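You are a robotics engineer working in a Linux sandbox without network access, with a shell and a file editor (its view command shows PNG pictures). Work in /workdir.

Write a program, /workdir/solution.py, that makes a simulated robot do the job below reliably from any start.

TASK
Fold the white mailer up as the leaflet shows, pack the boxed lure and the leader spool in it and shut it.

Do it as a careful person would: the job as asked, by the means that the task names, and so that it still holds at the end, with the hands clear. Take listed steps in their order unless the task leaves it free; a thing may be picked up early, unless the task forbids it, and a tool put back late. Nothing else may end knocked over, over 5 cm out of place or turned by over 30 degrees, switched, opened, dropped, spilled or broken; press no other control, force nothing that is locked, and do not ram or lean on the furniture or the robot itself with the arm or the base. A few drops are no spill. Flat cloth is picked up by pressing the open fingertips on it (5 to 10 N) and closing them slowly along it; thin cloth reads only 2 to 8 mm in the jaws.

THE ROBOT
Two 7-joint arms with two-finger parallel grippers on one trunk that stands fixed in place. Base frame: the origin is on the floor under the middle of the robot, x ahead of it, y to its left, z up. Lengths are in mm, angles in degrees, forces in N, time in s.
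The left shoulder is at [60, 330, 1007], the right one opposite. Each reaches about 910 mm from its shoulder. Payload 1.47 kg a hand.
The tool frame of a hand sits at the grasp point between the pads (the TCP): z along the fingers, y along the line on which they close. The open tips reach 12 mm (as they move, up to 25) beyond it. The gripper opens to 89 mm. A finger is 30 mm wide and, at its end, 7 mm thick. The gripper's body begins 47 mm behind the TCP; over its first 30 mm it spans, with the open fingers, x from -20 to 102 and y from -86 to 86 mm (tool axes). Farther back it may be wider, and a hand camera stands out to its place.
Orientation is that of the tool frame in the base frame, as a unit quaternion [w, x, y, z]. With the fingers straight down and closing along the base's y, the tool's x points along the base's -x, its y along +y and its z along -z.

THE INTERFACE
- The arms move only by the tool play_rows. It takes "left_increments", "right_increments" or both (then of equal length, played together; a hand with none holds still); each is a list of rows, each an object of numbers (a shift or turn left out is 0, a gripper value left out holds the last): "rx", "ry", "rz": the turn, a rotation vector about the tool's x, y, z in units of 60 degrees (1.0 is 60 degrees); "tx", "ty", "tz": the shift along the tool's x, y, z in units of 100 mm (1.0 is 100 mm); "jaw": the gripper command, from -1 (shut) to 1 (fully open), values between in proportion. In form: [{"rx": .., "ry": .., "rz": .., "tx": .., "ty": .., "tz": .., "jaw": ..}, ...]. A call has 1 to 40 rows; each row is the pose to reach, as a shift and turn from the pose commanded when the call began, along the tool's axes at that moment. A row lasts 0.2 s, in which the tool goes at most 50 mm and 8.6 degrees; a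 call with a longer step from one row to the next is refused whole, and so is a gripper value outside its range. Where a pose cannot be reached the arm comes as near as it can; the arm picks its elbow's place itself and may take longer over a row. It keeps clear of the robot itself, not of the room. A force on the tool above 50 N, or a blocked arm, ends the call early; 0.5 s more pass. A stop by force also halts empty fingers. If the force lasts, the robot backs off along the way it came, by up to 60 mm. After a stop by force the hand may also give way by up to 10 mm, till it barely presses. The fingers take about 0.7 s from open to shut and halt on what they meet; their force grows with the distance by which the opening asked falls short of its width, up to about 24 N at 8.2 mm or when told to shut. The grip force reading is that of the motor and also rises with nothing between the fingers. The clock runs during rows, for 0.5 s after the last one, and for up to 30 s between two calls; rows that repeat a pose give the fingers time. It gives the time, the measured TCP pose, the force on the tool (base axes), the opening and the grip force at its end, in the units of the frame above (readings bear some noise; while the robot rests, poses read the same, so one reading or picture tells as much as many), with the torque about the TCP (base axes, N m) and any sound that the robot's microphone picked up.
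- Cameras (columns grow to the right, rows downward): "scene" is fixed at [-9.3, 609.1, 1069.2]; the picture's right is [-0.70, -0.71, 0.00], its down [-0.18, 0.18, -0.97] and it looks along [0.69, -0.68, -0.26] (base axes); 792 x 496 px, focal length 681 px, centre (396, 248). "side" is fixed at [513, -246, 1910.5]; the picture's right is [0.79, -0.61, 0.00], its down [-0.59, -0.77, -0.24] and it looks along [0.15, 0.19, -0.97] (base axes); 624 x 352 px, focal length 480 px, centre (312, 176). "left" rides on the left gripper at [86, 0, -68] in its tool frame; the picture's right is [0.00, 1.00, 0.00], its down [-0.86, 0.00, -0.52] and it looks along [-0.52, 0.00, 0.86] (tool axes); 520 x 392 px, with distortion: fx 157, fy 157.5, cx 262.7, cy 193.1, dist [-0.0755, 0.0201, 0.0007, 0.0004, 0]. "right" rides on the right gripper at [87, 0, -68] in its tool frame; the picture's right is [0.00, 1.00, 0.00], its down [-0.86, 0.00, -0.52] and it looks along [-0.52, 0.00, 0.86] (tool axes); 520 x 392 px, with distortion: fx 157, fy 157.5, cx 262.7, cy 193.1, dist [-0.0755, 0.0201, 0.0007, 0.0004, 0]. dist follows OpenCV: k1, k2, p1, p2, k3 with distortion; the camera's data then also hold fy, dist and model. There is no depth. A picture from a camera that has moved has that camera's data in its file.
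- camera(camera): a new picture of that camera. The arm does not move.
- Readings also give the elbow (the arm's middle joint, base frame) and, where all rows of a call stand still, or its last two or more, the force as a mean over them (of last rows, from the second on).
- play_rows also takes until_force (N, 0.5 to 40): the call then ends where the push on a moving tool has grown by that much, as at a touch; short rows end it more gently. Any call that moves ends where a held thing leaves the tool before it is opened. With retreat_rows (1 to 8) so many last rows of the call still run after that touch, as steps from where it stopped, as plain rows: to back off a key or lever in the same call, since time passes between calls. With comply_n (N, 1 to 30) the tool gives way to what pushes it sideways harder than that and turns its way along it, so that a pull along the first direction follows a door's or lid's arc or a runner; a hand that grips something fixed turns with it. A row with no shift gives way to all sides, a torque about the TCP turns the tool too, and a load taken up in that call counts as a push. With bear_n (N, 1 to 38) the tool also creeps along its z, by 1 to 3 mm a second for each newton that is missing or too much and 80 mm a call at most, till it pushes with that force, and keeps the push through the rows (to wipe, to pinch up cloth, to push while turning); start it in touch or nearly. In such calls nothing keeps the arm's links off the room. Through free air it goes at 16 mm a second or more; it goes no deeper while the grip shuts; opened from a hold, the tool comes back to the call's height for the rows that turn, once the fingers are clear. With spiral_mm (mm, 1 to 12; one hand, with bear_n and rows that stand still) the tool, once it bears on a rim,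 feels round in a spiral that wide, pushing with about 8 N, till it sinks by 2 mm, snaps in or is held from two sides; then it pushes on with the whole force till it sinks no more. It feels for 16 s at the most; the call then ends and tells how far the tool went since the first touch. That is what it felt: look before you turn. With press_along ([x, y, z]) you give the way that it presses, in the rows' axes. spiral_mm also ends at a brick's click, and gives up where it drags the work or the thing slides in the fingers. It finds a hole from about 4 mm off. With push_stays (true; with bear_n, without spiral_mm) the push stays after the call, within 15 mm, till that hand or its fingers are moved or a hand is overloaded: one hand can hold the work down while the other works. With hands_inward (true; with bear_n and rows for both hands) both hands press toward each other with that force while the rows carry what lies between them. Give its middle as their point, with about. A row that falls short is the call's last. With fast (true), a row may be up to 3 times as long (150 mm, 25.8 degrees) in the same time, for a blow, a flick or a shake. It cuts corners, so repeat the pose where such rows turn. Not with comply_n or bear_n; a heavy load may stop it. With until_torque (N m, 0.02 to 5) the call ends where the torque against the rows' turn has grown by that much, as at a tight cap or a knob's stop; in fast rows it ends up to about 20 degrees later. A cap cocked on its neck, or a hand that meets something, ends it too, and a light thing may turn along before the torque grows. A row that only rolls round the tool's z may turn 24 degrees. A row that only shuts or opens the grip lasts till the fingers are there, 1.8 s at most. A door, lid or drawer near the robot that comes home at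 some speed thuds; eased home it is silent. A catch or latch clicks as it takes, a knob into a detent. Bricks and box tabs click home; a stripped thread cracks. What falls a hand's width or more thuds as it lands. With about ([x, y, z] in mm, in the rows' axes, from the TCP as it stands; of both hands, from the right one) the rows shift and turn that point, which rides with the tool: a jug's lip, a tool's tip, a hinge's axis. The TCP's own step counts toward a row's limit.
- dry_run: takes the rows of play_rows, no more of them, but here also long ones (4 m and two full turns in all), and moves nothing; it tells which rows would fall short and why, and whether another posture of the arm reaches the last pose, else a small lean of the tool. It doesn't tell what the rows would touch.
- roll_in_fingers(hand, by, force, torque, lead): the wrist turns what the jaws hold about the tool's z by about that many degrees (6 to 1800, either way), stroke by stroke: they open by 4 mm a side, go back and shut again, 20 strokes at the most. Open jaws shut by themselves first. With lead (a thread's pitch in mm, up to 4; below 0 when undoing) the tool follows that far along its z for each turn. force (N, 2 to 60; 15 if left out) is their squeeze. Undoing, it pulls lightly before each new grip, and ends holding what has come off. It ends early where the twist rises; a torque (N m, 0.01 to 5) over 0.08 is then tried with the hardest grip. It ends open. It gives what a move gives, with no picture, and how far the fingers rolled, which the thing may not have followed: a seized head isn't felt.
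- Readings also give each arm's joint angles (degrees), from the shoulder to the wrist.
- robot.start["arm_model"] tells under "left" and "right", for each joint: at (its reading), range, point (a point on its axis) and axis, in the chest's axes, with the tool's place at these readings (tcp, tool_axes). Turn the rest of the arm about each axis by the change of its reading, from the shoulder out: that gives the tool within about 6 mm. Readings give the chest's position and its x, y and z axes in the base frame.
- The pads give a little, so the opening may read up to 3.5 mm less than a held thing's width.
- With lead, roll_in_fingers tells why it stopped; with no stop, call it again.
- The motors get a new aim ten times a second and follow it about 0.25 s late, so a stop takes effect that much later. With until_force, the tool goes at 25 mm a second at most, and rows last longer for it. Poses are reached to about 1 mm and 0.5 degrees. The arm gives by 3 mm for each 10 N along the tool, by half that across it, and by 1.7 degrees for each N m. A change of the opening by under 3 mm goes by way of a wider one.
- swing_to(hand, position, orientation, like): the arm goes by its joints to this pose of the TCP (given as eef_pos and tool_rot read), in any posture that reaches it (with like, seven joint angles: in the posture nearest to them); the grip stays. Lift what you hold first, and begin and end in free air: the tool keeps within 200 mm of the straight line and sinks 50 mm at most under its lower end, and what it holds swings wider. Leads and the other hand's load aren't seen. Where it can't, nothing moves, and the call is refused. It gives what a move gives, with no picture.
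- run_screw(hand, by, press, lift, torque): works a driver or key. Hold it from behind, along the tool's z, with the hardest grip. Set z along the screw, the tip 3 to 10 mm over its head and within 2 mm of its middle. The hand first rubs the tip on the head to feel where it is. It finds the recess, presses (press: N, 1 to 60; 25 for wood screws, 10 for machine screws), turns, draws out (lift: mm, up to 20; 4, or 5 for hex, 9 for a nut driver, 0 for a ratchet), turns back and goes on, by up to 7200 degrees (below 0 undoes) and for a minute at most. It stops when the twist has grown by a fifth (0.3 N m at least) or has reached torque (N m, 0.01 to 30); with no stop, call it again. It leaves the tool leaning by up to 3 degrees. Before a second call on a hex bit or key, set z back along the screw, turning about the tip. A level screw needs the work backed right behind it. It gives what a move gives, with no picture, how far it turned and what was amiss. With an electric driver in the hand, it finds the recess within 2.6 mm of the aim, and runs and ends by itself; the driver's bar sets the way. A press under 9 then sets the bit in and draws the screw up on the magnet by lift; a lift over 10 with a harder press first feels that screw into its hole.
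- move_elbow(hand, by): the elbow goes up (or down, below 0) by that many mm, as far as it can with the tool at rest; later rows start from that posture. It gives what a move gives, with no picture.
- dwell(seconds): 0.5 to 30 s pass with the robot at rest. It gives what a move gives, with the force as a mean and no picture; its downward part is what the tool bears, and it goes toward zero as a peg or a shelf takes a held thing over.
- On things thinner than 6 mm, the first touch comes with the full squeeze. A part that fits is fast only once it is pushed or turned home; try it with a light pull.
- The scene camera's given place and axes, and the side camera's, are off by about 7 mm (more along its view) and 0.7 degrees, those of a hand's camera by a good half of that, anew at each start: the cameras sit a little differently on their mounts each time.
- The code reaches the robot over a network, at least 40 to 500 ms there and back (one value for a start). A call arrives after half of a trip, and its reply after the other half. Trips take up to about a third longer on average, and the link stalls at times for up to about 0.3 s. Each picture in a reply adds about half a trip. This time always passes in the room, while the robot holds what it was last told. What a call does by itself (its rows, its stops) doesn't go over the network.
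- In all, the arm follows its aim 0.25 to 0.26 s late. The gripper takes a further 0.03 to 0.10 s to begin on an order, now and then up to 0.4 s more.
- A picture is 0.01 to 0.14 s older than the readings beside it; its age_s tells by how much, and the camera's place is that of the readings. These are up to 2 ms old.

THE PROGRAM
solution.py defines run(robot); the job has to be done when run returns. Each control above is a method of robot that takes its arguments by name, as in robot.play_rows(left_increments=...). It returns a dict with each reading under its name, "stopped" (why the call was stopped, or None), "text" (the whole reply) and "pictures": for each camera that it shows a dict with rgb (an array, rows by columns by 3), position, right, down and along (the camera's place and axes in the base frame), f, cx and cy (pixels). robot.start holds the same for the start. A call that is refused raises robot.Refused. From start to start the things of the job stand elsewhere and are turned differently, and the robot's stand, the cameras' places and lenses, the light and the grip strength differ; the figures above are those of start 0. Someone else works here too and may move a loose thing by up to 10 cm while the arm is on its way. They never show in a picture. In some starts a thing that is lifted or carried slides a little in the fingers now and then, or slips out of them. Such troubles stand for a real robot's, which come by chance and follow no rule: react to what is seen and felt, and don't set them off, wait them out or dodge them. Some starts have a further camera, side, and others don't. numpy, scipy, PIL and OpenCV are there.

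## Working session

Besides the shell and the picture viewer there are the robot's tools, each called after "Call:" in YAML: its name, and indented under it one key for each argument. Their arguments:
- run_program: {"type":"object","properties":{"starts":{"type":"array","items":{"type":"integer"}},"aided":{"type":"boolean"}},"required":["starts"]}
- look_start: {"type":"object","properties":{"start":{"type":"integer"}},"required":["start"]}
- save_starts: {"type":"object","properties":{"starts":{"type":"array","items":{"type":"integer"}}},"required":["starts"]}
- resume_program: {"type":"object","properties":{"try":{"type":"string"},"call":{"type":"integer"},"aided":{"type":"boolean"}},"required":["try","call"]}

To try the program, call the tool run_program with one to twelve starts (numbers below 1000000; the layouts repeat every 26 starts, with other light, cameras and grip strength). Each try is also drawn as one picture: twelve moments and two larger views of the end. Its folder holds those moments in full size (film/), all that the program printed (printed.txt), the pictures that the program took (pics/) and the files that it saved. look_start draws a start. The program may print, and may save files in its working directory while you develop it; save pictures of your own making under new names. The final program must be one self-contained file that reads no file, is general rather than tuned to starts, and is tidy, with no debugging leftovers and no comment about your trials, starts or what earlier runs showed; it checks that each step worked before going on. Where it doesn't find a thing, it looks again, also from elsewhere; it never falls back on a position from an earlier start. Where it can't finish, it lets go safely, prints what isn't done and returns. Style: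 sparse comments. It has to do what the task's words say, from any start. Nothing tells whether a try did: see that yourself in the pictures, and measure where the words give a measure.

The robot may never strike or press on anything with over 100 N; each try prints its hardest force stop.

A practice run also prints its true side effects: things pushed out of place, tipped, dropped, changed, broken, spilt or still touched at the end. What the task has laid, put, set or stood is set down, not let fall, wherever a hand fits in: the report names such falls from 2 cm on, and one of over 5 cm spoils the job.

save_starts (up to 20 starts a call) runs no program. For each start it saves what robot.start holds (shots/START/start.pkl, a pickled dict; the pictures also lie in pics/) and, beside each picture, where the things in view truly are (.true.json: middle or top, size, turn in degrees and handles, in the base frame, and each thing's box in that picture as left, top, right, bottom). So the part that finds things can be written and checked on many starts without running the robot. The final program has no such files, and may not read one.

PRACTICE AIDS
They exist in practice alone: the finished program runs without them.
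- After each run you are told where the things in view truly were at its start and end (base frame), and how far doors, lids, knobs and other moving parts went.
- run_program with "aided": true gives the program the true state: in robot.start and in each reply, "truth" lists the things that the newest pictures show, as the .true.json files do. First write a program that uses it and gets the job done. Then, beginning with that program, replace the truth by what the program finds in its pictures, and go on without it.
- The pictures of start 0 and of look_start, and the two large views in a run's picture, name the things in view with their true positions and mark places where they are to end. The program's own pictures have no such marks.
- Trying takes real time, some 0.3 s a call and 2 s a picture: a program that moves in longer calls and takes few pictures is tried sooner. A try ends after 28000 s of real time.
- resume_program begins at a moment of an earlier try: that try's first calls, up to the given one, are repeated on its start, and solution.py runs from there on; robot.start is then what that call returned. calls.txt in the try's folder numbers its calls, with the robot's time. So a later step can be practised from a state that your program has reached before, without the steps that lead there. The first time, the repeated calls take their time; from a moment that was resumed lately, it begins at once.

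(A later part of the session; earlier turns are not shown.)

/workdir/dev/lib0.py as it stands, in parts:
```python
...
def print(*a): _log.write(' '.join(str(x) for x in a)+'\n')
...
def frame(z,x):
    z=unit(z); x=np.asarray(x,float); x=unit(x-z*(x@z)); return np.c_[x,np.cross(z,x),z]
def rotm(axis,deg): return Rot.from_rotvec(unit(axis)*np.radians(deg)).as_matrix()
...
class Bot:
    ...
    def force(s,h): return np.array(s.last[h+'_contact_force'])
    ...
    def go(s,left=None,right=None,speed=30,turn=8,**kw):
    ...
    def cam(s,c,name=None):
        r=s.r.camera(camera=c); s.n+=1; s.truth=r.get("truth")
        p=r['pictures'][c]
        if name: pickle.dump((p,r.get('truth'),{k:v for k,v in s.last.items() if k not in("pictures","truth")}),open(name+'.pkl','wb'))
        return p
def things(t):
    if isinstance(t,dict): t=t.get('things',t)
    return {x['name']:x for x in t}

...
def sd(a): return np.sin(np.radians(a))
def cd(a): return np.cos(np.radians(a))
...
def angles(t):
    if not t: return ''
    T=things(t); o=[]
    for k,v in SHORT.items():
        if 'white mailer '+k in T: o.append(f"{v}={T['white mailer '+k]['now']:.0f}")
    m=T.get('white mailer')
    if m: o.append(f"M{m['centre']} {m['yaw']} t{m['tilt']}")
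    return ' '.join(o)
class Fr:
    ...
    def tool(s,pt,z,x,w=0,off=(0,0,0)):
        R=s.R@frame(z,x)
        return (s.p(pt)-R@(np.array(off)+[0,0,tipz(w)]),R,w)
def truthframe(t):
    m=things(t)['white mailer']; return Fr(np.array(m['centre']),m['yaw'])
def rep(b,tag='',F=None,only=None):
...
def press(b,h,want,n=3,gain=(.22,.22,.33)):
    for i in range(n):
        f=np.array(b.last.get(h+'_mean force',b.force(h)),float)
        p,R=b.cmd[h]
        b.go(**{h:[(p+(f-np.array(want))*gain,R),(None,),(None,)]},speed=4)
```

Call:
run_program:
  starts: [23]
  aided: true

```text
start 23: the program ran to its end; ended at 99 s after 45 calls; force stops 0; side effects: mailer is still touched; picture: runs/014_start23/film.png
truly, at the start (base frame, mm): white mailer middle [572.0, 48.0, 741.0], turned -94.0 degrees; boxed lure middle [781.0, 262.0, 749.0], turned 99.0 degrees; white mailer inside top [576.0, 47.0, 743.0], turned -94.0 degrees; leader spool middle [652.0, -338.0, 748.0], turned 86.0 degrees; white mailer right inner wall middle [557.0, -143.0, 741.0], turned to 0.0 degrees (shut 90.0, open 0.0); white mailer right wall top middle [559.0, -110.0, 741.0], turned to 0.0 degrees (shut 90.0, open 0.0); white mailer right outer wall middle [562.0, -76.0, 741.0], turned to -0.0 degrees (shut 90.0, open 0.0); white mailer right back ear middle [651.0, -75.0, 741.0], turned to 0.0 degrees (shut 90.0, open 0.0); white mailer right front ear middle [475.0, -61.0, 741.0], turned to -0.0 degrees (shut 90.0, open 0.0); white mailer right lid wing middle [741.0, -70.0, 741.0], turned to 0.0 degrees (shut 90.0, open 0.0); white mailer back wall middle [661.0, 41.0, 741.0], turned to -0.0 degrees (shut 90.0, open 0.0); white mailer front wall middle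 [483.0, 55.0, 741.0], turned to 0.0 degrees (shut 90.0, open 0.0); white mailer lid middle [749.0, 34.0, 741.0], turned to -0.0 degrees (shut 90.0, open 0.0)
truly, at the end (base frame, mm): white mailer middle [589.0, 47.0, 741.0], turned -96.0 degrees; boxed lure middle [781.0, 262.0, 749.0], turned 99.0 degrees; white mailer inside top [593.0, 46.0, 743.0], turned -96.0 degrees; leader spool middle [652.0, -338.0, 748.0], turned 86.0 degrees; white mailer front wall middle [501.0, 55.0, 747.0], turned to 11.3 degrees (shut 90.0, open 0.0); white mailer back wall middle [678.0, 38.0, 742.0], turned to 0.1 degrees (shut 90.0, open 0.0); white mailer right outer wall middle [577.0, -77.0, 742.0], turned to 0.6 degrees (shut 90.0, open 0.0); white mailer right back ear middle [666.0, -77.0, 742.0], turned to 0.5 degrees (shut 90.0, open 0.0); white mailer right front ear middle [491.0, -61.0, 747.0], turned to 0.0 degrees (shut 90.0, open 0.0); white mailer right wall top middle [574.0, -111.0, 742.0], turned to -0.1 degrees (shut 90.0, open 0.0); white mailer right inner wall middle [571.0, -144.0, 742.0], turned to -0.1 degrees (shut 90.0, open 0.0); white mailer left front ear middle [513.0, 171.0, 747.0], turned to -0.0 degrees (shut 90.0, open 0.0); white mailer lid middle [766.0, 30.0, 742.0], turned to -0.1 degrees (shut 90.0, open 0.0); white mailer right lid wing middle [756.0, -75.0, 742.0], turned to -0.0 degrees (shut 90.0, open 0.0); white mailer left outer wall middle [601.0, 170.0, 742.0], turned to 0.2 degrees (shut 90.0, open 0.0); white mailer left back ear middle [688.0, 154.0, 742.0], turned to 0.0 degrees (shut 90.0, open 0.0)
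truly, parts that move: white mailer right inner wall turns from 90 (shut) to 0 (open) degrees: 0 at the start, -0.1 to 0 on the way, -0.1 at the end; white mailer right wall top turns from 90 (shut) to 0 (open) degrees: 0 at the start, -0.1 to 0 on the way, -0.1 at the end; white mailer right outer wall turns from 90 (shut) to 0 (open) degrees: -0 at the start, -0 to 0.8 on the way, 0.6 at the end; white mailer right back ear turns from 90 (shut) to 0 (open) degrees: 0 at the start, 0 to 0.6 on the way, 0.5 at the end; white mailer right front ear turns from 90 (shut) to 0 (open) degrees: -0 at the start, -0 to -0 on the way, 0 at the end; white mailer right lid wing turns from 90 (shut) to 0 (open) degrees: 0 at the start, 0 to 0 on the way, -0 at the end; white mailer back wall turns from 90 (shut) to 0 (open) degrees: -0 at the start, -0 to 0.2 on the way, 0.1 at the end; white mailer front wall turns from 90 (shut) to 0 (open) degrees: 0 at the start, 0 to 32.1 on the way, 11.3 at the end
```

```bash
/workdir/lg
```

```text
runs/014_start23
[[-0. -1.  0.]
 [-1. -0.  0.]
 [ 0.  0. -1.]]
[6] hold l[  30.5 -145.5   15.3] F[ 0.2 -0.4 -0.2] r[32.9 36.1 10.7] F[ 4.4 -3.9 25.4] M[572.0, 48.0, 741.0] -94.0 t0
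[8] push l[  32.7 -134.5    0. ] F[-0.  -9.4  2.4] r[32.2 37.8 10.7] F[ 1.6 -0.6 23.3] M[575.0, 48.0, 741.0] -94.0 t0
[9] lift l[  32.9 -133.6   10.2] F[-0.5 -5.8 -1.6] r[32.1 37.8 10.7] F[ 2.1 -1.2 23.3] F=9 M[575.0, 48.0, 741.0] -94.0 t0
[10] roll l[  33.3 -133.3    5.5] F[ 0.4 -6.9 -1.6] r[32.1 38.1 10.6] F[ 0.8  0.3 23.4] F=8 M[575.0, 48.0, 741.0] -94.0 t0
[11] swap l[  27.4 -133.7    6.4] F[ 0.2 -7.3  0.1] r[32.3 38.4 10.7] F[ 0.9  0.2 22.8] F=3 M[576.0, 48.0, 741.0] -94.0 t0
[12] th16 l[  26.6 -131.1   10. ] F[-1.  -8.7 -1.2] r[32.  39.2 10.5] F[ 0.2  1.1 21.8] F=6 M[578.0, 49.0, 741.0] -95.0 t0
[13] th22 l[  27.1 -128.4   12.6] F[-1.6 -9.  -1.1] r[32.2 39.7 10.5] F[ 0.2  1.9 21.5] F=11 row=1 M[579.0, 48.0, 741.0] -95.0 t0
[14] th30 l[  28.4 -123.3   15.5] F[-1.4 -9.2 -1.9] r[33.  41.  10.6] F[ 0.5  3.  21.3] F=17 row=1 M[582.0, 48.0, 742.0] -95.0 t0
[15] th40 l[  29.1 -116.    19.8] F[ -2.3 -10.4   0.4] r[32.9 41.8 10.2] F[-0.   4.3 20.3] F=25 low=1 M[584.0, 47.0, 741.0] -96.0 t0
[16] th50 l[  31.3 -109.8   25.4] F[ -1.6 -16.    5.6] r[33.7 43.3 10.1] F[-0.4  6.5 19. ] F=32 row=1 M[586.0, 47.0, 741.0] -96.0 t0
  stopped: stopped in row 5 (left hand): the held thing left the tool; the comman
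[17] th60 l[ 30.6 -99.3  25.7] F[0.3 0.1 0.8] r[34.1 44.5 11.1] F[-0.5  0.2  1.7] F=11 rbe=1 row=1 M[589.0, 46.0, 741.0] -95.0 t0
[18] th75 l[ 29.4 -84.7  32.8] F[-0.  -0.1 -0.1] r[34.1 43.4 11. ] F[0.9 0.9 2.7] F=11 rbe=1 row=1 M[589.0, 46.0, 741.0] -95.0 t0
[19] th90 l[ 29.5 -72.1  34.1] F[ 0.2 -0.1  0. ] r[34.  43.4 11. ] F[0.6 0.6 2.8] F=11 rbe=1 row=1 M[589.0, 46.0, 741.0] -95.0 t0
[21] th90 l[ 29.9 -73.2  39.3] F[ 0.1 -0.2  0.2] r[34.  43.4 11. ] F[0.6 0.6 2.8] F=11 rbe=1 row=1 M[589.0, 46.0, 741.0] -95.0 t0
[22]  back90 l[ 29.9 -73.1  39.3] F[ 0. -0.  0.] r[34.  43.4 11. ] F[0.3 0.7 2.9] F=11 rbe=1 row=1 M[589.0, 46.0, 741.0] -95.0 t0
[23]  back75 l[ 29.3 -85.4  37.2] F[-0.1  0.1  0.3] r[34.  43.4 11. ] F[0.6 0.4 2.8] F=11 rbe=1 row=1 M[589.0, 46.0, 741.0] -95.0 t0
[24]  back60 l[ 29.2 -95.7  32.4] F[-0.  -0.1  0. ] r[34.  43.4 11. ] F[0.5 0.5 2.8] F=11 rbe=1 row=1 M[589.0, 46.0, 741.0] -95.0 t0
[25]  back45 l[  29.6 -104.8   25.2] F[-0.2 -0.2 -0.3] r[34.  43.4 11. ] F[0.4 0.9 2.7] F=11 rbe=1 row=1 M[589.0, 46.0, 741.0] -95.0 t0
[26]  back30 l[  29.5 -111.5   15.3] F[0.  0.3 0.3] r[34.  43.4 11. ] F[0.6 0.3 2.8] F=11 rbe=1 row=1 M[589.0, 46.0, 741.0] -95.0 t0
[27] wait l[  29.5 -111.5   15.3] F[-0.1 -0.1  0.1] r[34.  43.4 11. ] F[0.4 0.6 2.8] F=11 rbe=1 row=1 M[589.0, 47.0, 741.0] -95.0 t0
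[29] th110 l[ 29.1 -58.   37.3] F[-0.3  0.2 -0.2] r[34.  43.4 11. ] F[0.1 0.4 2.8] F=11 rbe=1 row=1 M[589.0, 47.0, 741.0] -95.0 t0
[30]  back90 l[ 28.7 -73.2  38.8] F[ 0.1 -0.1  0.1] r[34.  43.4 11. ] F[0.5 0.6 2.8] F=11 rbe=1 row=1 M[589.0, 47.0, 741.0] -95.0 t0
[31]  back75 l[ 29.2 -84.8  37.1] F[-0.1 -0.   0.1] r[34.  43.4 11. ] F[0.6 0.6 3.1] F=11 rbe=1 row=1 M[589.0, 47.0, 741.0] -95.0 t0
[32]  back60 l[ 29.8 -95.8  32.5] F[0.2 0.2 0. ] r[34.  43.4 11. ] F[0.2 0.8 3. ] F=11 rbe=1 row=1 M[589.0, 47.0, 741.0] -95.0 t0
[33]  back45 l[  29.7 -104.8   24.7] F[-0.   0.1 -0.2] r[34.  43.4 11. ] F[0.4 0.9 3.1] F=11 rbe=1 row=1 M[589.0, 47.0, 741.0] -95.0 t0
[34]  back30 l[  29.1 -111.5   15.6] F[0.1 0.4 0.2] r[34.  43.4 11. ] F[0.1 0.7 3.1] F=11 rbe=1 row=1 M[589.0, 47.0, 741.0] -95.0 t0
[35] wait l[  29.2 -111.5   15.7] F[ 0.1 -0.   0.1] r[33.9 43.4 11. ] F[0.4 0.5 2.9] F=11 rbe=1 row=1 M[589.0, 47.0, 741.0] -95.0 t0
[37] th125 l[ 29.5 -47.6  31.2] F[-0.   0.4  0.1] r[33.9 43.4 11.1] F[0.4 0.5 3. ] F=11 rbe=1 row=1 M[589.0, 47.0, 741.0] -95.0 t0
[38]  back90 l[ 29.4 -73.3  39. ] F[-0.1 -0.1 -0.2] r[33.9 43.4 11.1] F[0.5 0.4 2.9] F=11 rbe=1 row=1 M[589.0, 47.0, 741.0] -95.0 t0
[39]  back75 l[ 29.4 -84.7  37.2] F[-0.3 -0.1 -0.3] r[33.9 43.4 11.1] F[0.1 0.7 3. ] F=11 rbe=1 row=1 M[589.0, 47.0, 741.0] -95.0 t0
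[40]  back60 l[ 29.6 -95.6  32. ] F[-0.2  0.   0.2] r[33.9 43.4 11.1] F[0.2 0.2 3.3] F=11 row=1 M[589.0, 47.0, 741.0] -95.0 t0
[41]  back45 l[  29.6 -104.7   24.8] F[-0.   0.1 -0.2] r[33.9 43.4 11.1] F[0.2 0.6 2.8] F=11 row=1 M[589.0, 47.0, 741.0] -95.0 t0
[42]  back30 l[  29.5 -111.9   14.9] F[-0.2 -0.3  0. ] r[33.9 43.4 11.1] F[0.7 0.6 2.9] F=11 row=1 M[589.0, 47.0, 741.0] -95.0 t0
[43] wait l[  29.6 -111.8   15. ] F[-0.   0.  -0.1] r[33.9 43.4 11.1] F[0.3 0.6 3.2] F=11 row=1 M[589.0, 47.0, 741.0] -95.0 t0
```

```bash
cd /workdir/dev; cat > e4.py <<'E'
def run(robot):
    b=Bot(robot); F=truthframe(robot.start['truth'])
    H=lambda z:F.tool([45,35,z],[-sd(35),0,-cd(35)],[-1,0,0],40,(-15,0,0))
    def Lp(v,z,t=45): return F.tool([-20,v,z],[0,sd(t),-cd(t)],[-1,0,0],0,(0,6.5,0))
    b.go(left=[(b.cmd['left'][0]+[-30,20,30],None,0)],right=[H(10)])
    b.go(left=[Lp(-135,40),Lp(-135,10.5)])
    b.go(right=[H(0),(None,),(None,)],speed=4)
    press(b,'right',[0,0,25],3); rep(b,'hold',F)
    b.cam('left')
    S=[(None,),(None,)]
    A=lambda t,r=45:Lp(-59-1.5*sd(t)-r*cd(t),1.4-1.5*cd(t)+r*sd(t))
    b.go(left=[Lp(-116,10.5)]+S,speed=3); rep(b,'under',F)
    for t in (20,30,45,60,75,90):
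        b.go(left=[A(t,50)]+S+[(None,)],speed=4); rep(b,f'up{t}',F)
    b.cam('scene')
    for th in (90,110,130,150):
        b.go(left=[A(t) for t in range(90,th+1,5)]+[(None,),(None,)],speed=5); rep(b,f'th{th}',F)
        for t in range(th-10,th-61,-10):
            b.go(left=[A(t)]+S+[(None,)],speed=5); rep(b,f' back{t}',F)
        b.go(left=[(None,)]*30); rep(b,'wait',F)
        b.go(left=[A(t) for t in range(th-60,91,10)],speed=5)
    b.cam('scene')
E
cat lib0.py e4.py > ../solution.py
```

```text
(no output)
```

Call:
resume_program:
  try: "014_start23"
  call: 19
  aided: true

```text
start 23: the program ran to its end; ended at 149 s after 52 calls; force stops 0; side effects: mailer is still touched; mailer back is still touched; picture: runs/015_start23/film.png
truly, at the start (base frame, mm): white mailer middle [572.0, 48.0, 741.0], turned -94.0 degrees; boxed lure middle [781.0, 262.0, 749.0], turned 99.0 degrees; white mailer inside top [576.0, 47.0, 743.0], turned -94.0 degrees; leader spool middle [652.0, -338.0, 748.0], turned 86.0 degrees; white mailer right inner wall middle [557.0, -143.0, 741.0], turned to 0.0 degrees (shut 90.0, open 0.0); white mailer right wall top middle [559.0, -110.0, 741.0], turned to 0.0 degrees (shut 90.0, open 0.0); white mailer right outer wall middle [562.0, -76.0, 741.0], turned to -0.0 degrees (shut 90.0, open 0.0); white mailer right back ear middle [651.0, -75.0, 741.0], turned to 0.0 degrees (shut 90.0, open 0.0); white mailer right front ear middle [475.0, -61.0, 741.0], turned to -0.0 degrees (shut 90.0, open 0.0); white mailer right lid wing middle [741.0, -70.0, 741.0], turned to 0.0 degrees (shut 90.0, open 0.0); white mailer back wall middle [661.0, 41.0, 741.0], turned to -0.0 degrees (shut 90.0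, open 0.0); white mailer front wall middle [483.0, 55.0, 741.0], turned to 0.0 degrees (shut 90.0, open 0.0); white mailer lid middle [749.0, 34.0, 741.0], turned to -0.0 degrees (shut 90.0, open 0.0)
truly, at the end (base frame, mm): white mailer middle [575.0, 47.0, 741.0], turned -94.0 degrees; boxed lure middle [781.0, 262.0, 749.0], turned 99.0 degrees; white mailer inside top [579.0, 47.0, 743.0], turned -94.0 degrees; leader spool middle [652.0, -338.0, 748.0], turned 86.0 degrees; white mailer front wall middle [486.0, 54.0, 742.0], turned to 0.0 degrees (shut 90.0, open 0.0); white mailer back wall middle [664.0, 40.0, 741.0], turned to 0.0 degrees (shut 90.0, open 0.0); white mailer right outer wall middle [566.0, -77.0, 742.0], turned to 0.2 degrees (shut 90.0, open 0.0); white mailer right back ear middle [654.0, -75.0, 742.0], turned to 0.1 degrees (shut 90.0, open 0.0); white mailer left front ear middle [496.0, 169.0, 742.0], turned to -0.0 degrees (shut 90.0, open 0.0); white mailer right wall top middle [563.0, -110.0, 742.0], turned to -0.0 degrees (shut 90.0, open 0.0); white mailer left outer wall middle [584.0, 171.0, 742.0], turned to 0.0 degrees (shut 90.0, open 0.0); white mailer right front ear middle [479.0, -62.0, 742.0], turned to 0.0 degrees (shut 90.0, open 0.0); white mailer right inner wall middle [561.0, -144.0, 742.0], turned to -0.0 degrees (shut 90.0, open 0.0); white mailer lid middle [752.0, 34.0, 742.0], turned to -0.0 degrees (shut 90.0, open 0.0); white mailer right lid wing middle [745.0, -70.0, 741.0], turned to 0.0 degrees (shut 90.0, open 0.0); white mailer left wall top middle [587.0, 204.0, 742.0], turned to -0.0 degrees (shut 90.0, open 0.0)
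truly, parts that move: white mailer right inner wall turns from 90 (shut) to 0 (open) degrees: 0 at the start, 0 to 0 on the way, -0 at the end; white mailer right wall top turns from 90 (shut) to 0 (open) degrees: 0 at the start, 0 to 0 on the way, -0 at the end; white mailer right outer wall turns from 90 (shut) to 0 (open) degrees: -0 at the start, -0 to 0.4 on the way, 0.2 at the end; white mailer right back ear turns from 90 (shut) to 0 (open) degrees: 0 at the start, 0 to 0.1 on the way, 0.1 at the end; white mailer right front ear turns from 90 (shut) to 0 (open) degrees: -0 at the start, -0 to -0 on the way, 0 at the end; white mailer right lid wing turns from 90 (shut) to 0 (open) degrees: 0 at the start, 0 to 0 on the way, 0 at the end; white mailer back wall turns from 90 (shut) to 0 (open) degrees: -0 at the start, -0 to -0 on the way, 0 at the end; white mailer front wall turns from 90 (shut) to 0 (open) degrees: 0 at the start, 0 to 8.7 on the way, 0 at the end
```

```bash
/workdir/lg
```

```text
runs/015_start23
[6] hold l[ -20.1 -139.7    5.7] F[ 0.1 -0.4  0. ] r[33.2 33.4 10.5] F[ 0.5 -0.3 24.3] M[575.0, 47.0, 741.0] -94.0 t0
[8] under l[ -20.8 -121.     6.6] F[-0.1 -0.1 -0.2] r[33.2 33.4 10.5] F[ 0.1 -1.  24.3] M[575.0, 47.0, 741.0] -94.0 t0
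[9] up20 l[ -20.4 -111.1   12.5] F[ 0.1 -0.   0. ] r[33.1 33.2 10.5] F[ 0.1 -1.  24.1] M[575.0, 47.0, 741.0] -94.0 t0
[10] up30 l[ -19.6 -107.8   20.4] F[-0.  -0.1 -0.3] r[33.1 33.2 10.5] F[ 0.2 -1.2 24.1] M[575.0, 47.0, 741.0] -94.0 t0
[11] up45 l[ -20.3 -100.2   31. ] F[-0.1  0.3  0.2] r[33.1 33.2 10.5] F[ 0.3 -1.2 24.1] M[575.0, 47.0, 741.0] -94.0 t0
[12] up60 l[-20.6 -90.3  39.8] F[-0.1  0.1 -0.2] r[33.1 33.2 10.5] F[-0.1 -1.2 23.9] M[575.0, 47.0, 741.0] -94.0 t0
[13] up75 l[-20.2 -78.4  44.6] F[-0.4 -0.5 -0.1] r[33.1 33.2 10.5] F[ 0.1 -1.1 24.3] M[575.0, 47.0, 741.0] -94.0 t0
[14] up90 l[-20.4 -65.6  47.6] F[ 0.1 -0.1 -0.1] r[33.1 33.2 10.5] F[ 0.2 -1.2 24. ] M[575.0, 47.0, 741.0] -94.0 t0
[16] th90 l[-20.2 -65.   42. ] F[ 0.1 -0.   0. ] r[33.1 33.2 10.5] F[ 0.1 -1.4 24.1] M[575.0, 47.0, 741.0] -94.0 t0
[17]  back80 l[-20.1 -73.1  41.1] F[-0.1 -0.2  0. ] r[33.1 33.2 10.5] F[ 0.3 -1.5 24.1] M[575.0, 47.0, 741.0] -94.0 t0
[18]  back70 l[-19.3 -80.5  39.1] F[-0.4  0.1  0. ] r[33.1 33.2 10.5] F[ 0.  -1.1 24.3] M[575.0, 47.0, 741.0] -94.0 t0
[19]  back60 l[-19.9 -87.6  35.8] F[-0.1 -0.   0.3] r[33.1 33.2 10.5] F[ 0.4 -1.5 24. ] M[575.0, 47.0, 741.0] -94.0 t0
[20]  back50 l[-19.8 -93.9  30.4] F[ 0.1 -0.1 -0.1] r[33.1 33.2 10.5] F[ 0.4 -1.4 24.2] M[575.0, 47.0, 741.0] -94.0 t0
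[21]  back40 l[-20.1 -99.1  24.2] F[0.1 0.3 0.3] r[33.1 33.2 10.5] F[ 0.2 -1.  24.2] M[575.0, 47.0, 741.0] -94.0 t0
[22]  back30 l[ -20.7 -103.5   18.2] F[ 0.1 -0.2 -0.1] r[33.1 33.2 10.5] F[ 0.1 -1.5 24. ] M[575.0, 47.0, 741.0] -94.0 t0
[23] wait l[ -20.6 -103.5   18.2] F[ 0.1 -0.   0. ] r[33.1 33.3 10.5] F[ 0.3 -1.2 24.1] M[575.0, 47.0, 741.0] -94.0 t0
[25] th110 l[-19.6 -49.7  39.8] F[-0.2  0.3 -0. ] r[33.1 33.2 10.5] F[ 0.3 -1.3 24.1] M[575.0, 47.0, 741.0] -94.0 t0
[26]  back100 l[-19.9 -57.7  42. ] F[-0.2  0.3 -0.2] r[33.1 33.3 10.5] F[-0.1 -1.2 24.2] M[575.0, 47.0, 741.0] -94.0 t0
[27]  back90 l[-19.8 -64.8  42.6] F[-0.1 -0.1  0.6] r[33.1 33.3 10.5] F[ 0.1 -1.2 24. ] M[575.0, 47.0, 741.0] -94.0 t0
[28]  back80 l[-20.2 -73.2  41.1] F[0. 0. 0.] r[33.1 33.3 10.5] F[ 0.4 -0.9 24.4] M[575.0, 47.0, 741.0] -94.0 t0
[29]  back70 l[-20.3 -80.7  39. ] F[0.1 0.1 0. ] r[33.1 33.3 10.5] F[-0.2 -1.2 24. ] M[575.0, 47.0, 741.0] -94.0 t0
[30]  back60 l[-20.4 -87.5  34.7] F[ 0.1 -0.1 -0.3] r[33.1 33.3 10.5] F[-0.  -1.  24.1] M[575.0, 47.0, 741.0] -94.0 t0
[31]  back50 l[-20.8 -93.6  30.7] F[ 0.3 -0.   0.1] r[33.1 33.3 10.5] F[-0.1 -1.  24. ] M[575.0, 47.0, 741.0] -94.0 t0
[32] wait l[-20.8 -93.6  30.7] F[-0.1 -0.   0. ] r[33.1 33.3 10.5] F[ 0.  -1.1 24.1] M[575.0, 47.0, 741.0] -94.0 t0
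[34] th130 l[-20.1 -35.7  33.1] F[ 0.1 -0.  -0. ] r[33.1 33.4 10.5] F[-0.  -1.  23.9] M[575.0, 47.0, 741.0] -94.0 t0
[35]  back120 l[-20.1 -42.5  37.3] F[-0.2 -0.2  0.1] r[33.1 33.3 10.5] F[ 0.1 -1.4 24.4] M[575.0, 47.0, 741.0] -94.0 t0
[36]  back110 l[-20.3 -50.   40.1] F[-0.1  0.1  0.1] r[33.1 33.3 10.5] F[ 0.3 -1.1 24.1] M[575.0, 47.0, 741.0] -94.0 t0
[37]  back100 l[-19.7 -57.5  42.2] F[-0.1 -0.1  0. ] r[33.1 33.3 10.5] F[-0.1 -1.2 23.9] M[575.0, 47.0, 741.0] -94.0 t0
[38]  back90 l[-20.3 -64.8  42.6] F[-0.1  0.2  0. ] r[33.1 33.3 10.5] F[ 0.3 -0.9 24. ] M[575.0, 47.0, 741.0] -94.0 t0
[39]  back80 l[-20.1 -72.8  41. ] F[ 0.  -0.1  0.1] r[33.1 33.3 10.5] F[ 0.1 -1.2 23.7] M[575.0, 47.0, 741.0] -94.0 t0
[40]  back70 l[-20.6 -80.2  39.4] F[-0.1  0.3  0.1] r[33.1 33.3 10.5] F[ 0.1 -1.2 24.1] M[575.0, 47.0, 741.0] -94.0 t0
[41] wait l[-20.6 -80.2  39.4] F[-0.  0. -0.] r[33.1 33.4 10.5] F[ 0.  -1.  24.1] M[575.0, 47.0, 741.0] -94.0 t0
[43] th150 l[-20.1 -25.2  21.2] F[0.  0.3 0.1] r[33.1 33.4 10.5] F[-0.2 -1.  23.9] M[575.0, 47.0, 741.0] -94.0 t0
[44]  back140 l[-20.1 -30.4  26.8] F[-0.2  0.   0. ] r[33.1 33.4 10.5] F[ 0.3 -1.1 24.5] M[575.0, 47.0, 741.0] -94.0 t0
[45]  back130 l[-20.6 -35.9  32.3] F[0.2 0.  0. ] r[33.1 33.4 10.5] F[-0.  -0.9 24.1] M[575.0, 47.0, 741.0] -94.0 t0
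[46]  back120 l[-20.1 -42.8  36.5] F[ 0.2 -0.4  0.1] r[33.1 33.4 10.4] F[ 0.3 -1.  24. ] M[575.0, 47.0, 741.0] -94.0 t0
[47]  back110 l[-20.6 -49.6  39.8] F[-0.2 -0.3 -0.2] r[33.1 33.4 10.4] F[-0.4 -1.  24.1] M[575.0, 47.0, 741.0] -94.0 t0
[48]  back100 l[-20.4 -57.4  41.6] F[-0.2  0.   0.4] r[33.1 33.4 10.5] F[ 0.1 -1.3 23.9] M[575.0, 47.0, 741.0] -94.0 t0
[49]  back90 l[-20.5 -65.2  42.4] F[-0.  -0.1 -0.3] r[33.1 33.4 10.4] F[-0.  -1.2 24.1] M[575.0, 47.0, 741.0] -94.0 t0
[50] wait l[-20.5 -65.2  42.4] F[-0.2  0.1 -0. ] r[33.1 33.4 10.4] F[ 0.1 -1.1 24. ] M[575.0, 47.0, 741.0] -94.0 t0
```

```bash
cd /workdir/dev; cat >> lib0.py <<'E'
def repc(b,tag,F,h):
    L=b.last; f=F.R.T@np.array(L.get(h+'_mean force',b.force(h)),float)
    a=' '.join(x for x in angles(L.get('truth')).split(' M')[0].split(' ') if not x.endswith(('=0','=-0','=1')))
    m=F.R.T@(np.array(things(L['truth'])['white mailer']['centre'])-F.o)
    print(f"{tag} F{f} {a} d({m[0]:.0f},{m[1]:.0f})")
E
cat > e5.py <<'E'
def run(robot):
    b=Bot(robot); F=truthframe(robot.start['truth'])
    H=lambda z:F.tool([40,0,z],[-sd(20),0,-cd(20)],[-1,0,0],60,(-15,0,0))
    W=70
    def Lp(u,z,t=5,ph=0,v=0,w=W):
        R=rotm([0,1,0],-t)@rotm([1,0,0],0)@frame([0,0,-1],[0,-1,0])@rotm([0,1,0],ph)
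        return F.tool([u,v,z],R[:,2],R[:,0],w,(0,w/2,0))
    print(F.R.T@Lp(0,0,30,20)[1])
    b.go(right=[H(120),H(15)]); b.go(left=[Lp(-232,120),Lp(-232,15)])
    b.go(right=[H(0),(None,),(None,)],speed=4)
    press(b,'right',[0,0,20],3); rep(b,'hold',F)
    b.cam('left')
    S=[(None,),(None,)]
    b.go(left=[Lp(-228,-.5),(None,),Lp(-214,-.5)]+S,speed=2); repc(b,'push',F,'left')
    for u,z,t,ph in ((-213,5,6,0),(-212,10,15,0),(-210,15,25,10),(-207,20,40,20),(-195,22,50,20),(-180,25,55,10),(-165,30,55,0)):
        b.go(left=[Lp(u,z,t,ph)]+S,speed=2,turn=4); repc(b,f'{u,z,t}',F,'left')
    b.cam('scene')
    A=lambda t,r=48:Lp(-93.2-1.5*sd(t)-r*cd(t),1.4-1.5*cd(t)+r*sd(t),55,0,0,0)
    b.go(left=[Lp(-165,30,55,0,0,89),Lp(-215,20,55,0,0,89),Lp(-240,20,55,0,0,89),Lp(-240,15,55,0,0,0),Lp(-240,12,55,0,0,0)],speed=8); repc(b,'rel',F,'left')
E
cat lib0.py e5.py > ../solution.py
```

```text
(no output)
```

Call:
run_program:
  starts: [23]
  aided: true

```text
start 23: the program ran to its end; ended at 40 s after 17 calls; force stops 0; side effects: mailer is still touched; picture: runs/016_start23/film.png
truly, at the start (base frame, mm): white mailer middle [572.0, 48.0, 741.0], turned -94.0 degrees; boxed lure middle [781.0, 262.0, 749.0], turned 99.0 degrees; white mailer inside top [576.0, 47.0, 743.0], turned -94.0 degrees; leader spool middle [652.0, -338.0, 748.0], turned 86.0 degrees; white mailer right inner wall middle [557.0, -143.0, 741.0], turned to 0.0 degrees (shut 90.0, open 0.0); white mailer right wall top middle [559.0, -110.0, 741.0], turned to 0.0 degrees (shut 90.0, open 0.0); white mailer right outer wall middle [562.0, -76.0, 741.0], turned to -0.0 degrees (shut 90.0, open 0.0); white mailer right back ear middle [651.0, -75.0, 741.0],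 turned to 0.0 degrees (shut 90.0, open 0.0); white mailer right front ear middle [475.0, -61.0, 741.0], turned to -0.0 degrees (shut 90.0, open 0.0); white mailer right lid wing middle [741.0, -70.0, 741.0], turned to 0.0 degrees (shut 90.0, open 0.0); white mailer back wall middle [661.0, 41.0, 741.0], turned to -0.0 degrees (shut 90.0, open 0.0); white mailer front wall middle [483.0, 55.0, 741.0], turned to 0.0 degrees (shut 90.0, open 0.0); white mailer lid middle [749.0, 34.0, 741.0], turned to -0.0 degrees (shut 90.0, open 0.0)
truly, at the end (base frame, mm): white mailer middle [570.0, 5.0, 741.0], turned -94.0 degrees; boxed lure middle [781.0, 262.0, 749.0], turned 99.0 degrees; white mailer inside top [574.0, 5.0, 743.0], turned -94.0 degrees; leader spool middle [652.0, -338.0, 748.0], turned 86.0 degrees; white mailer front wall middle [482.0, 12.0, 742.0], turned to 0.2 degrees (shut 90.0, open 0.0); white mailer back wall middle [660.0, -1.0, 742.0], turned to 0.0 degrees (shut 90.0, open 0.0); white mailer left inner wall middle [585.0, 196.0, 742.0], turned to 0.1 degrees (shut 90.0, open 0.0); white mailer left outer wall middle [580.0, 129.0, 742.0], turned to 0.0 degrees (shut 90.0, open 0.0); white mailer right outer wall middle [561.0, -118.0, 742.0], turned to 0.1 degrees (shut 90.0, open 0.0); white mailer left front ear middle [491.0, 128.0, 742.0], turned to 0.0 degrees (shut 90.0, open 0.0); white mailer left back ear middle [667.0, 114.0, 742.0], turned to 0.0 degrees (shut 90.0, open 0.0); white mailer left wall top middle [582.0, 163.0, 742.0], turned to -0.0 degrees (shut 90.0, open 0.0); white mailer right front ear middle [474.0, -104.0, 742.0], turned to 0.2 degrees (shut 90.0, open 0.0); white mailer right back ear middle [650.0, -117.0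, 742.0], turned to 0.3 degrees (shut 90.0, open 0.0); white mailer right wall top middle [559.0, -152.0, 742.0], turned to -0.0 degrees (shut 90.0, open 0.0); white mailer lid middle [747.0, -8.0, 742.0], turned to -0.0 degrees (shut 90.0, open 0.0)
truly, parts that move: white mailer right inner wall turns from 90 (shut) to 0 (open) degrees: 0 at the start, 0 to 0 on the way, -0 at the end; white mailer right wall top turns from 90 (shut) to 0 (open) degrees: 0 at the start, 0 to 0 on the way, -0 at the end; white mailer right outer wall turns from 90 (shut) to 0 (open) degrees: -0 at the start, -0 to 0.6 on the way, 0.1 at the end; white mailer right back ear turns from 90 (shut) to 0 (open) degrees: 0 at the start, 0 to 0.3 on the way, 0.3 at the end; white mailer right front ear turns from 90 (shut) to 0 (open) degrees: -0 at the start, -0 to 0.2 on the way, 0.2 at the end; white mailer right lid wing turns from 90 (shut) to 0 (open) degrees: 0 at the start, 0 to 0 on the way, 0 at the end; white mailer back wall turns from 90 (shut) to 0 (open) degrees: -0 at the start, -0 to -0 on the way, 0 at the end; white mailer front wall turns from 90 (shut) to 0 (open) degrees: 0 at the start, 0 to 0.2 on the way, 0.2 at the end
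```

```bash
/workdir/lg
```

```text
runs/016_start23
[[-0.2 -0.9  0.5]
 [-0.9  0.  -0.3]
 [ 0.3 -0.5 -0.8]]
[6] hold l[-198.     0.1   18.5] F[ 0.1  0.1 -0.3] r[25.   1.2  7. ] F[ 2.1 -2.3 16.5] M[572.0, 48.0, 741.0] -94.0 t0
push F[-7.3  0.5  0.5]  d(0,0)
(-213, 5, 6) F[-7.5  0.8  0.3] lwt=2 liw=2 d(0,0)
(-212, 10, 15) F[-6.9 -0.7  0.5] lwt=4 liw=4 d(1,0)
(-210, 15, 25) F[-6.9 -0.2  0.8] lwt=6 liw=6 d(1,0)
(-207, 20, 40) F[-8.3  1.2  1.3] lwt=8 liw=8 d(4,0)
(-195, 22, 50) F[-10.5   0.7   2.4] lwt=8 liw=9 d(14,1)
(-180, 25, 55) F[-7.4  0.4  0.8] lwt=11 liw=10 d(30,1)
(-165, 30, 55) F[-6.4  0.6  1.8] low=2 lwt=12 liw=12 d(43,1)
rel F[0.3 0.5 0. ]  d(43,1)
```

```bash
cd /workdir; ls runs/016_start23/pics runs/016_start23/film; python3 - <<'E'
from PIL import Image
import glob
f=sorted(glob.glob('/workdir/runs/016_start23/pics/*scene.png'))[-1]
Image.open(f).crop((250,130,650,380)).resize((1200,750),Image.LANCZOS).save('/tmp/a.png')
E
```

```text
runs/016_start23/film:
00_0s.png
01_8s.png
02_8s.png
03_15s.png
04_22s.png
05_22s.png
06_28s.png
07_28s.png
08_35s.png
09_35s.png
10_35s.png
11_40s.png

runs/016_start23/pics:
000_left.json
000_left.png
000_right.json
000_right.png
000_scene.json
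000_scene.png
000_side.json
000_side.png
009_left.json
009_left.png
021_scene.json
021_scene.png
```

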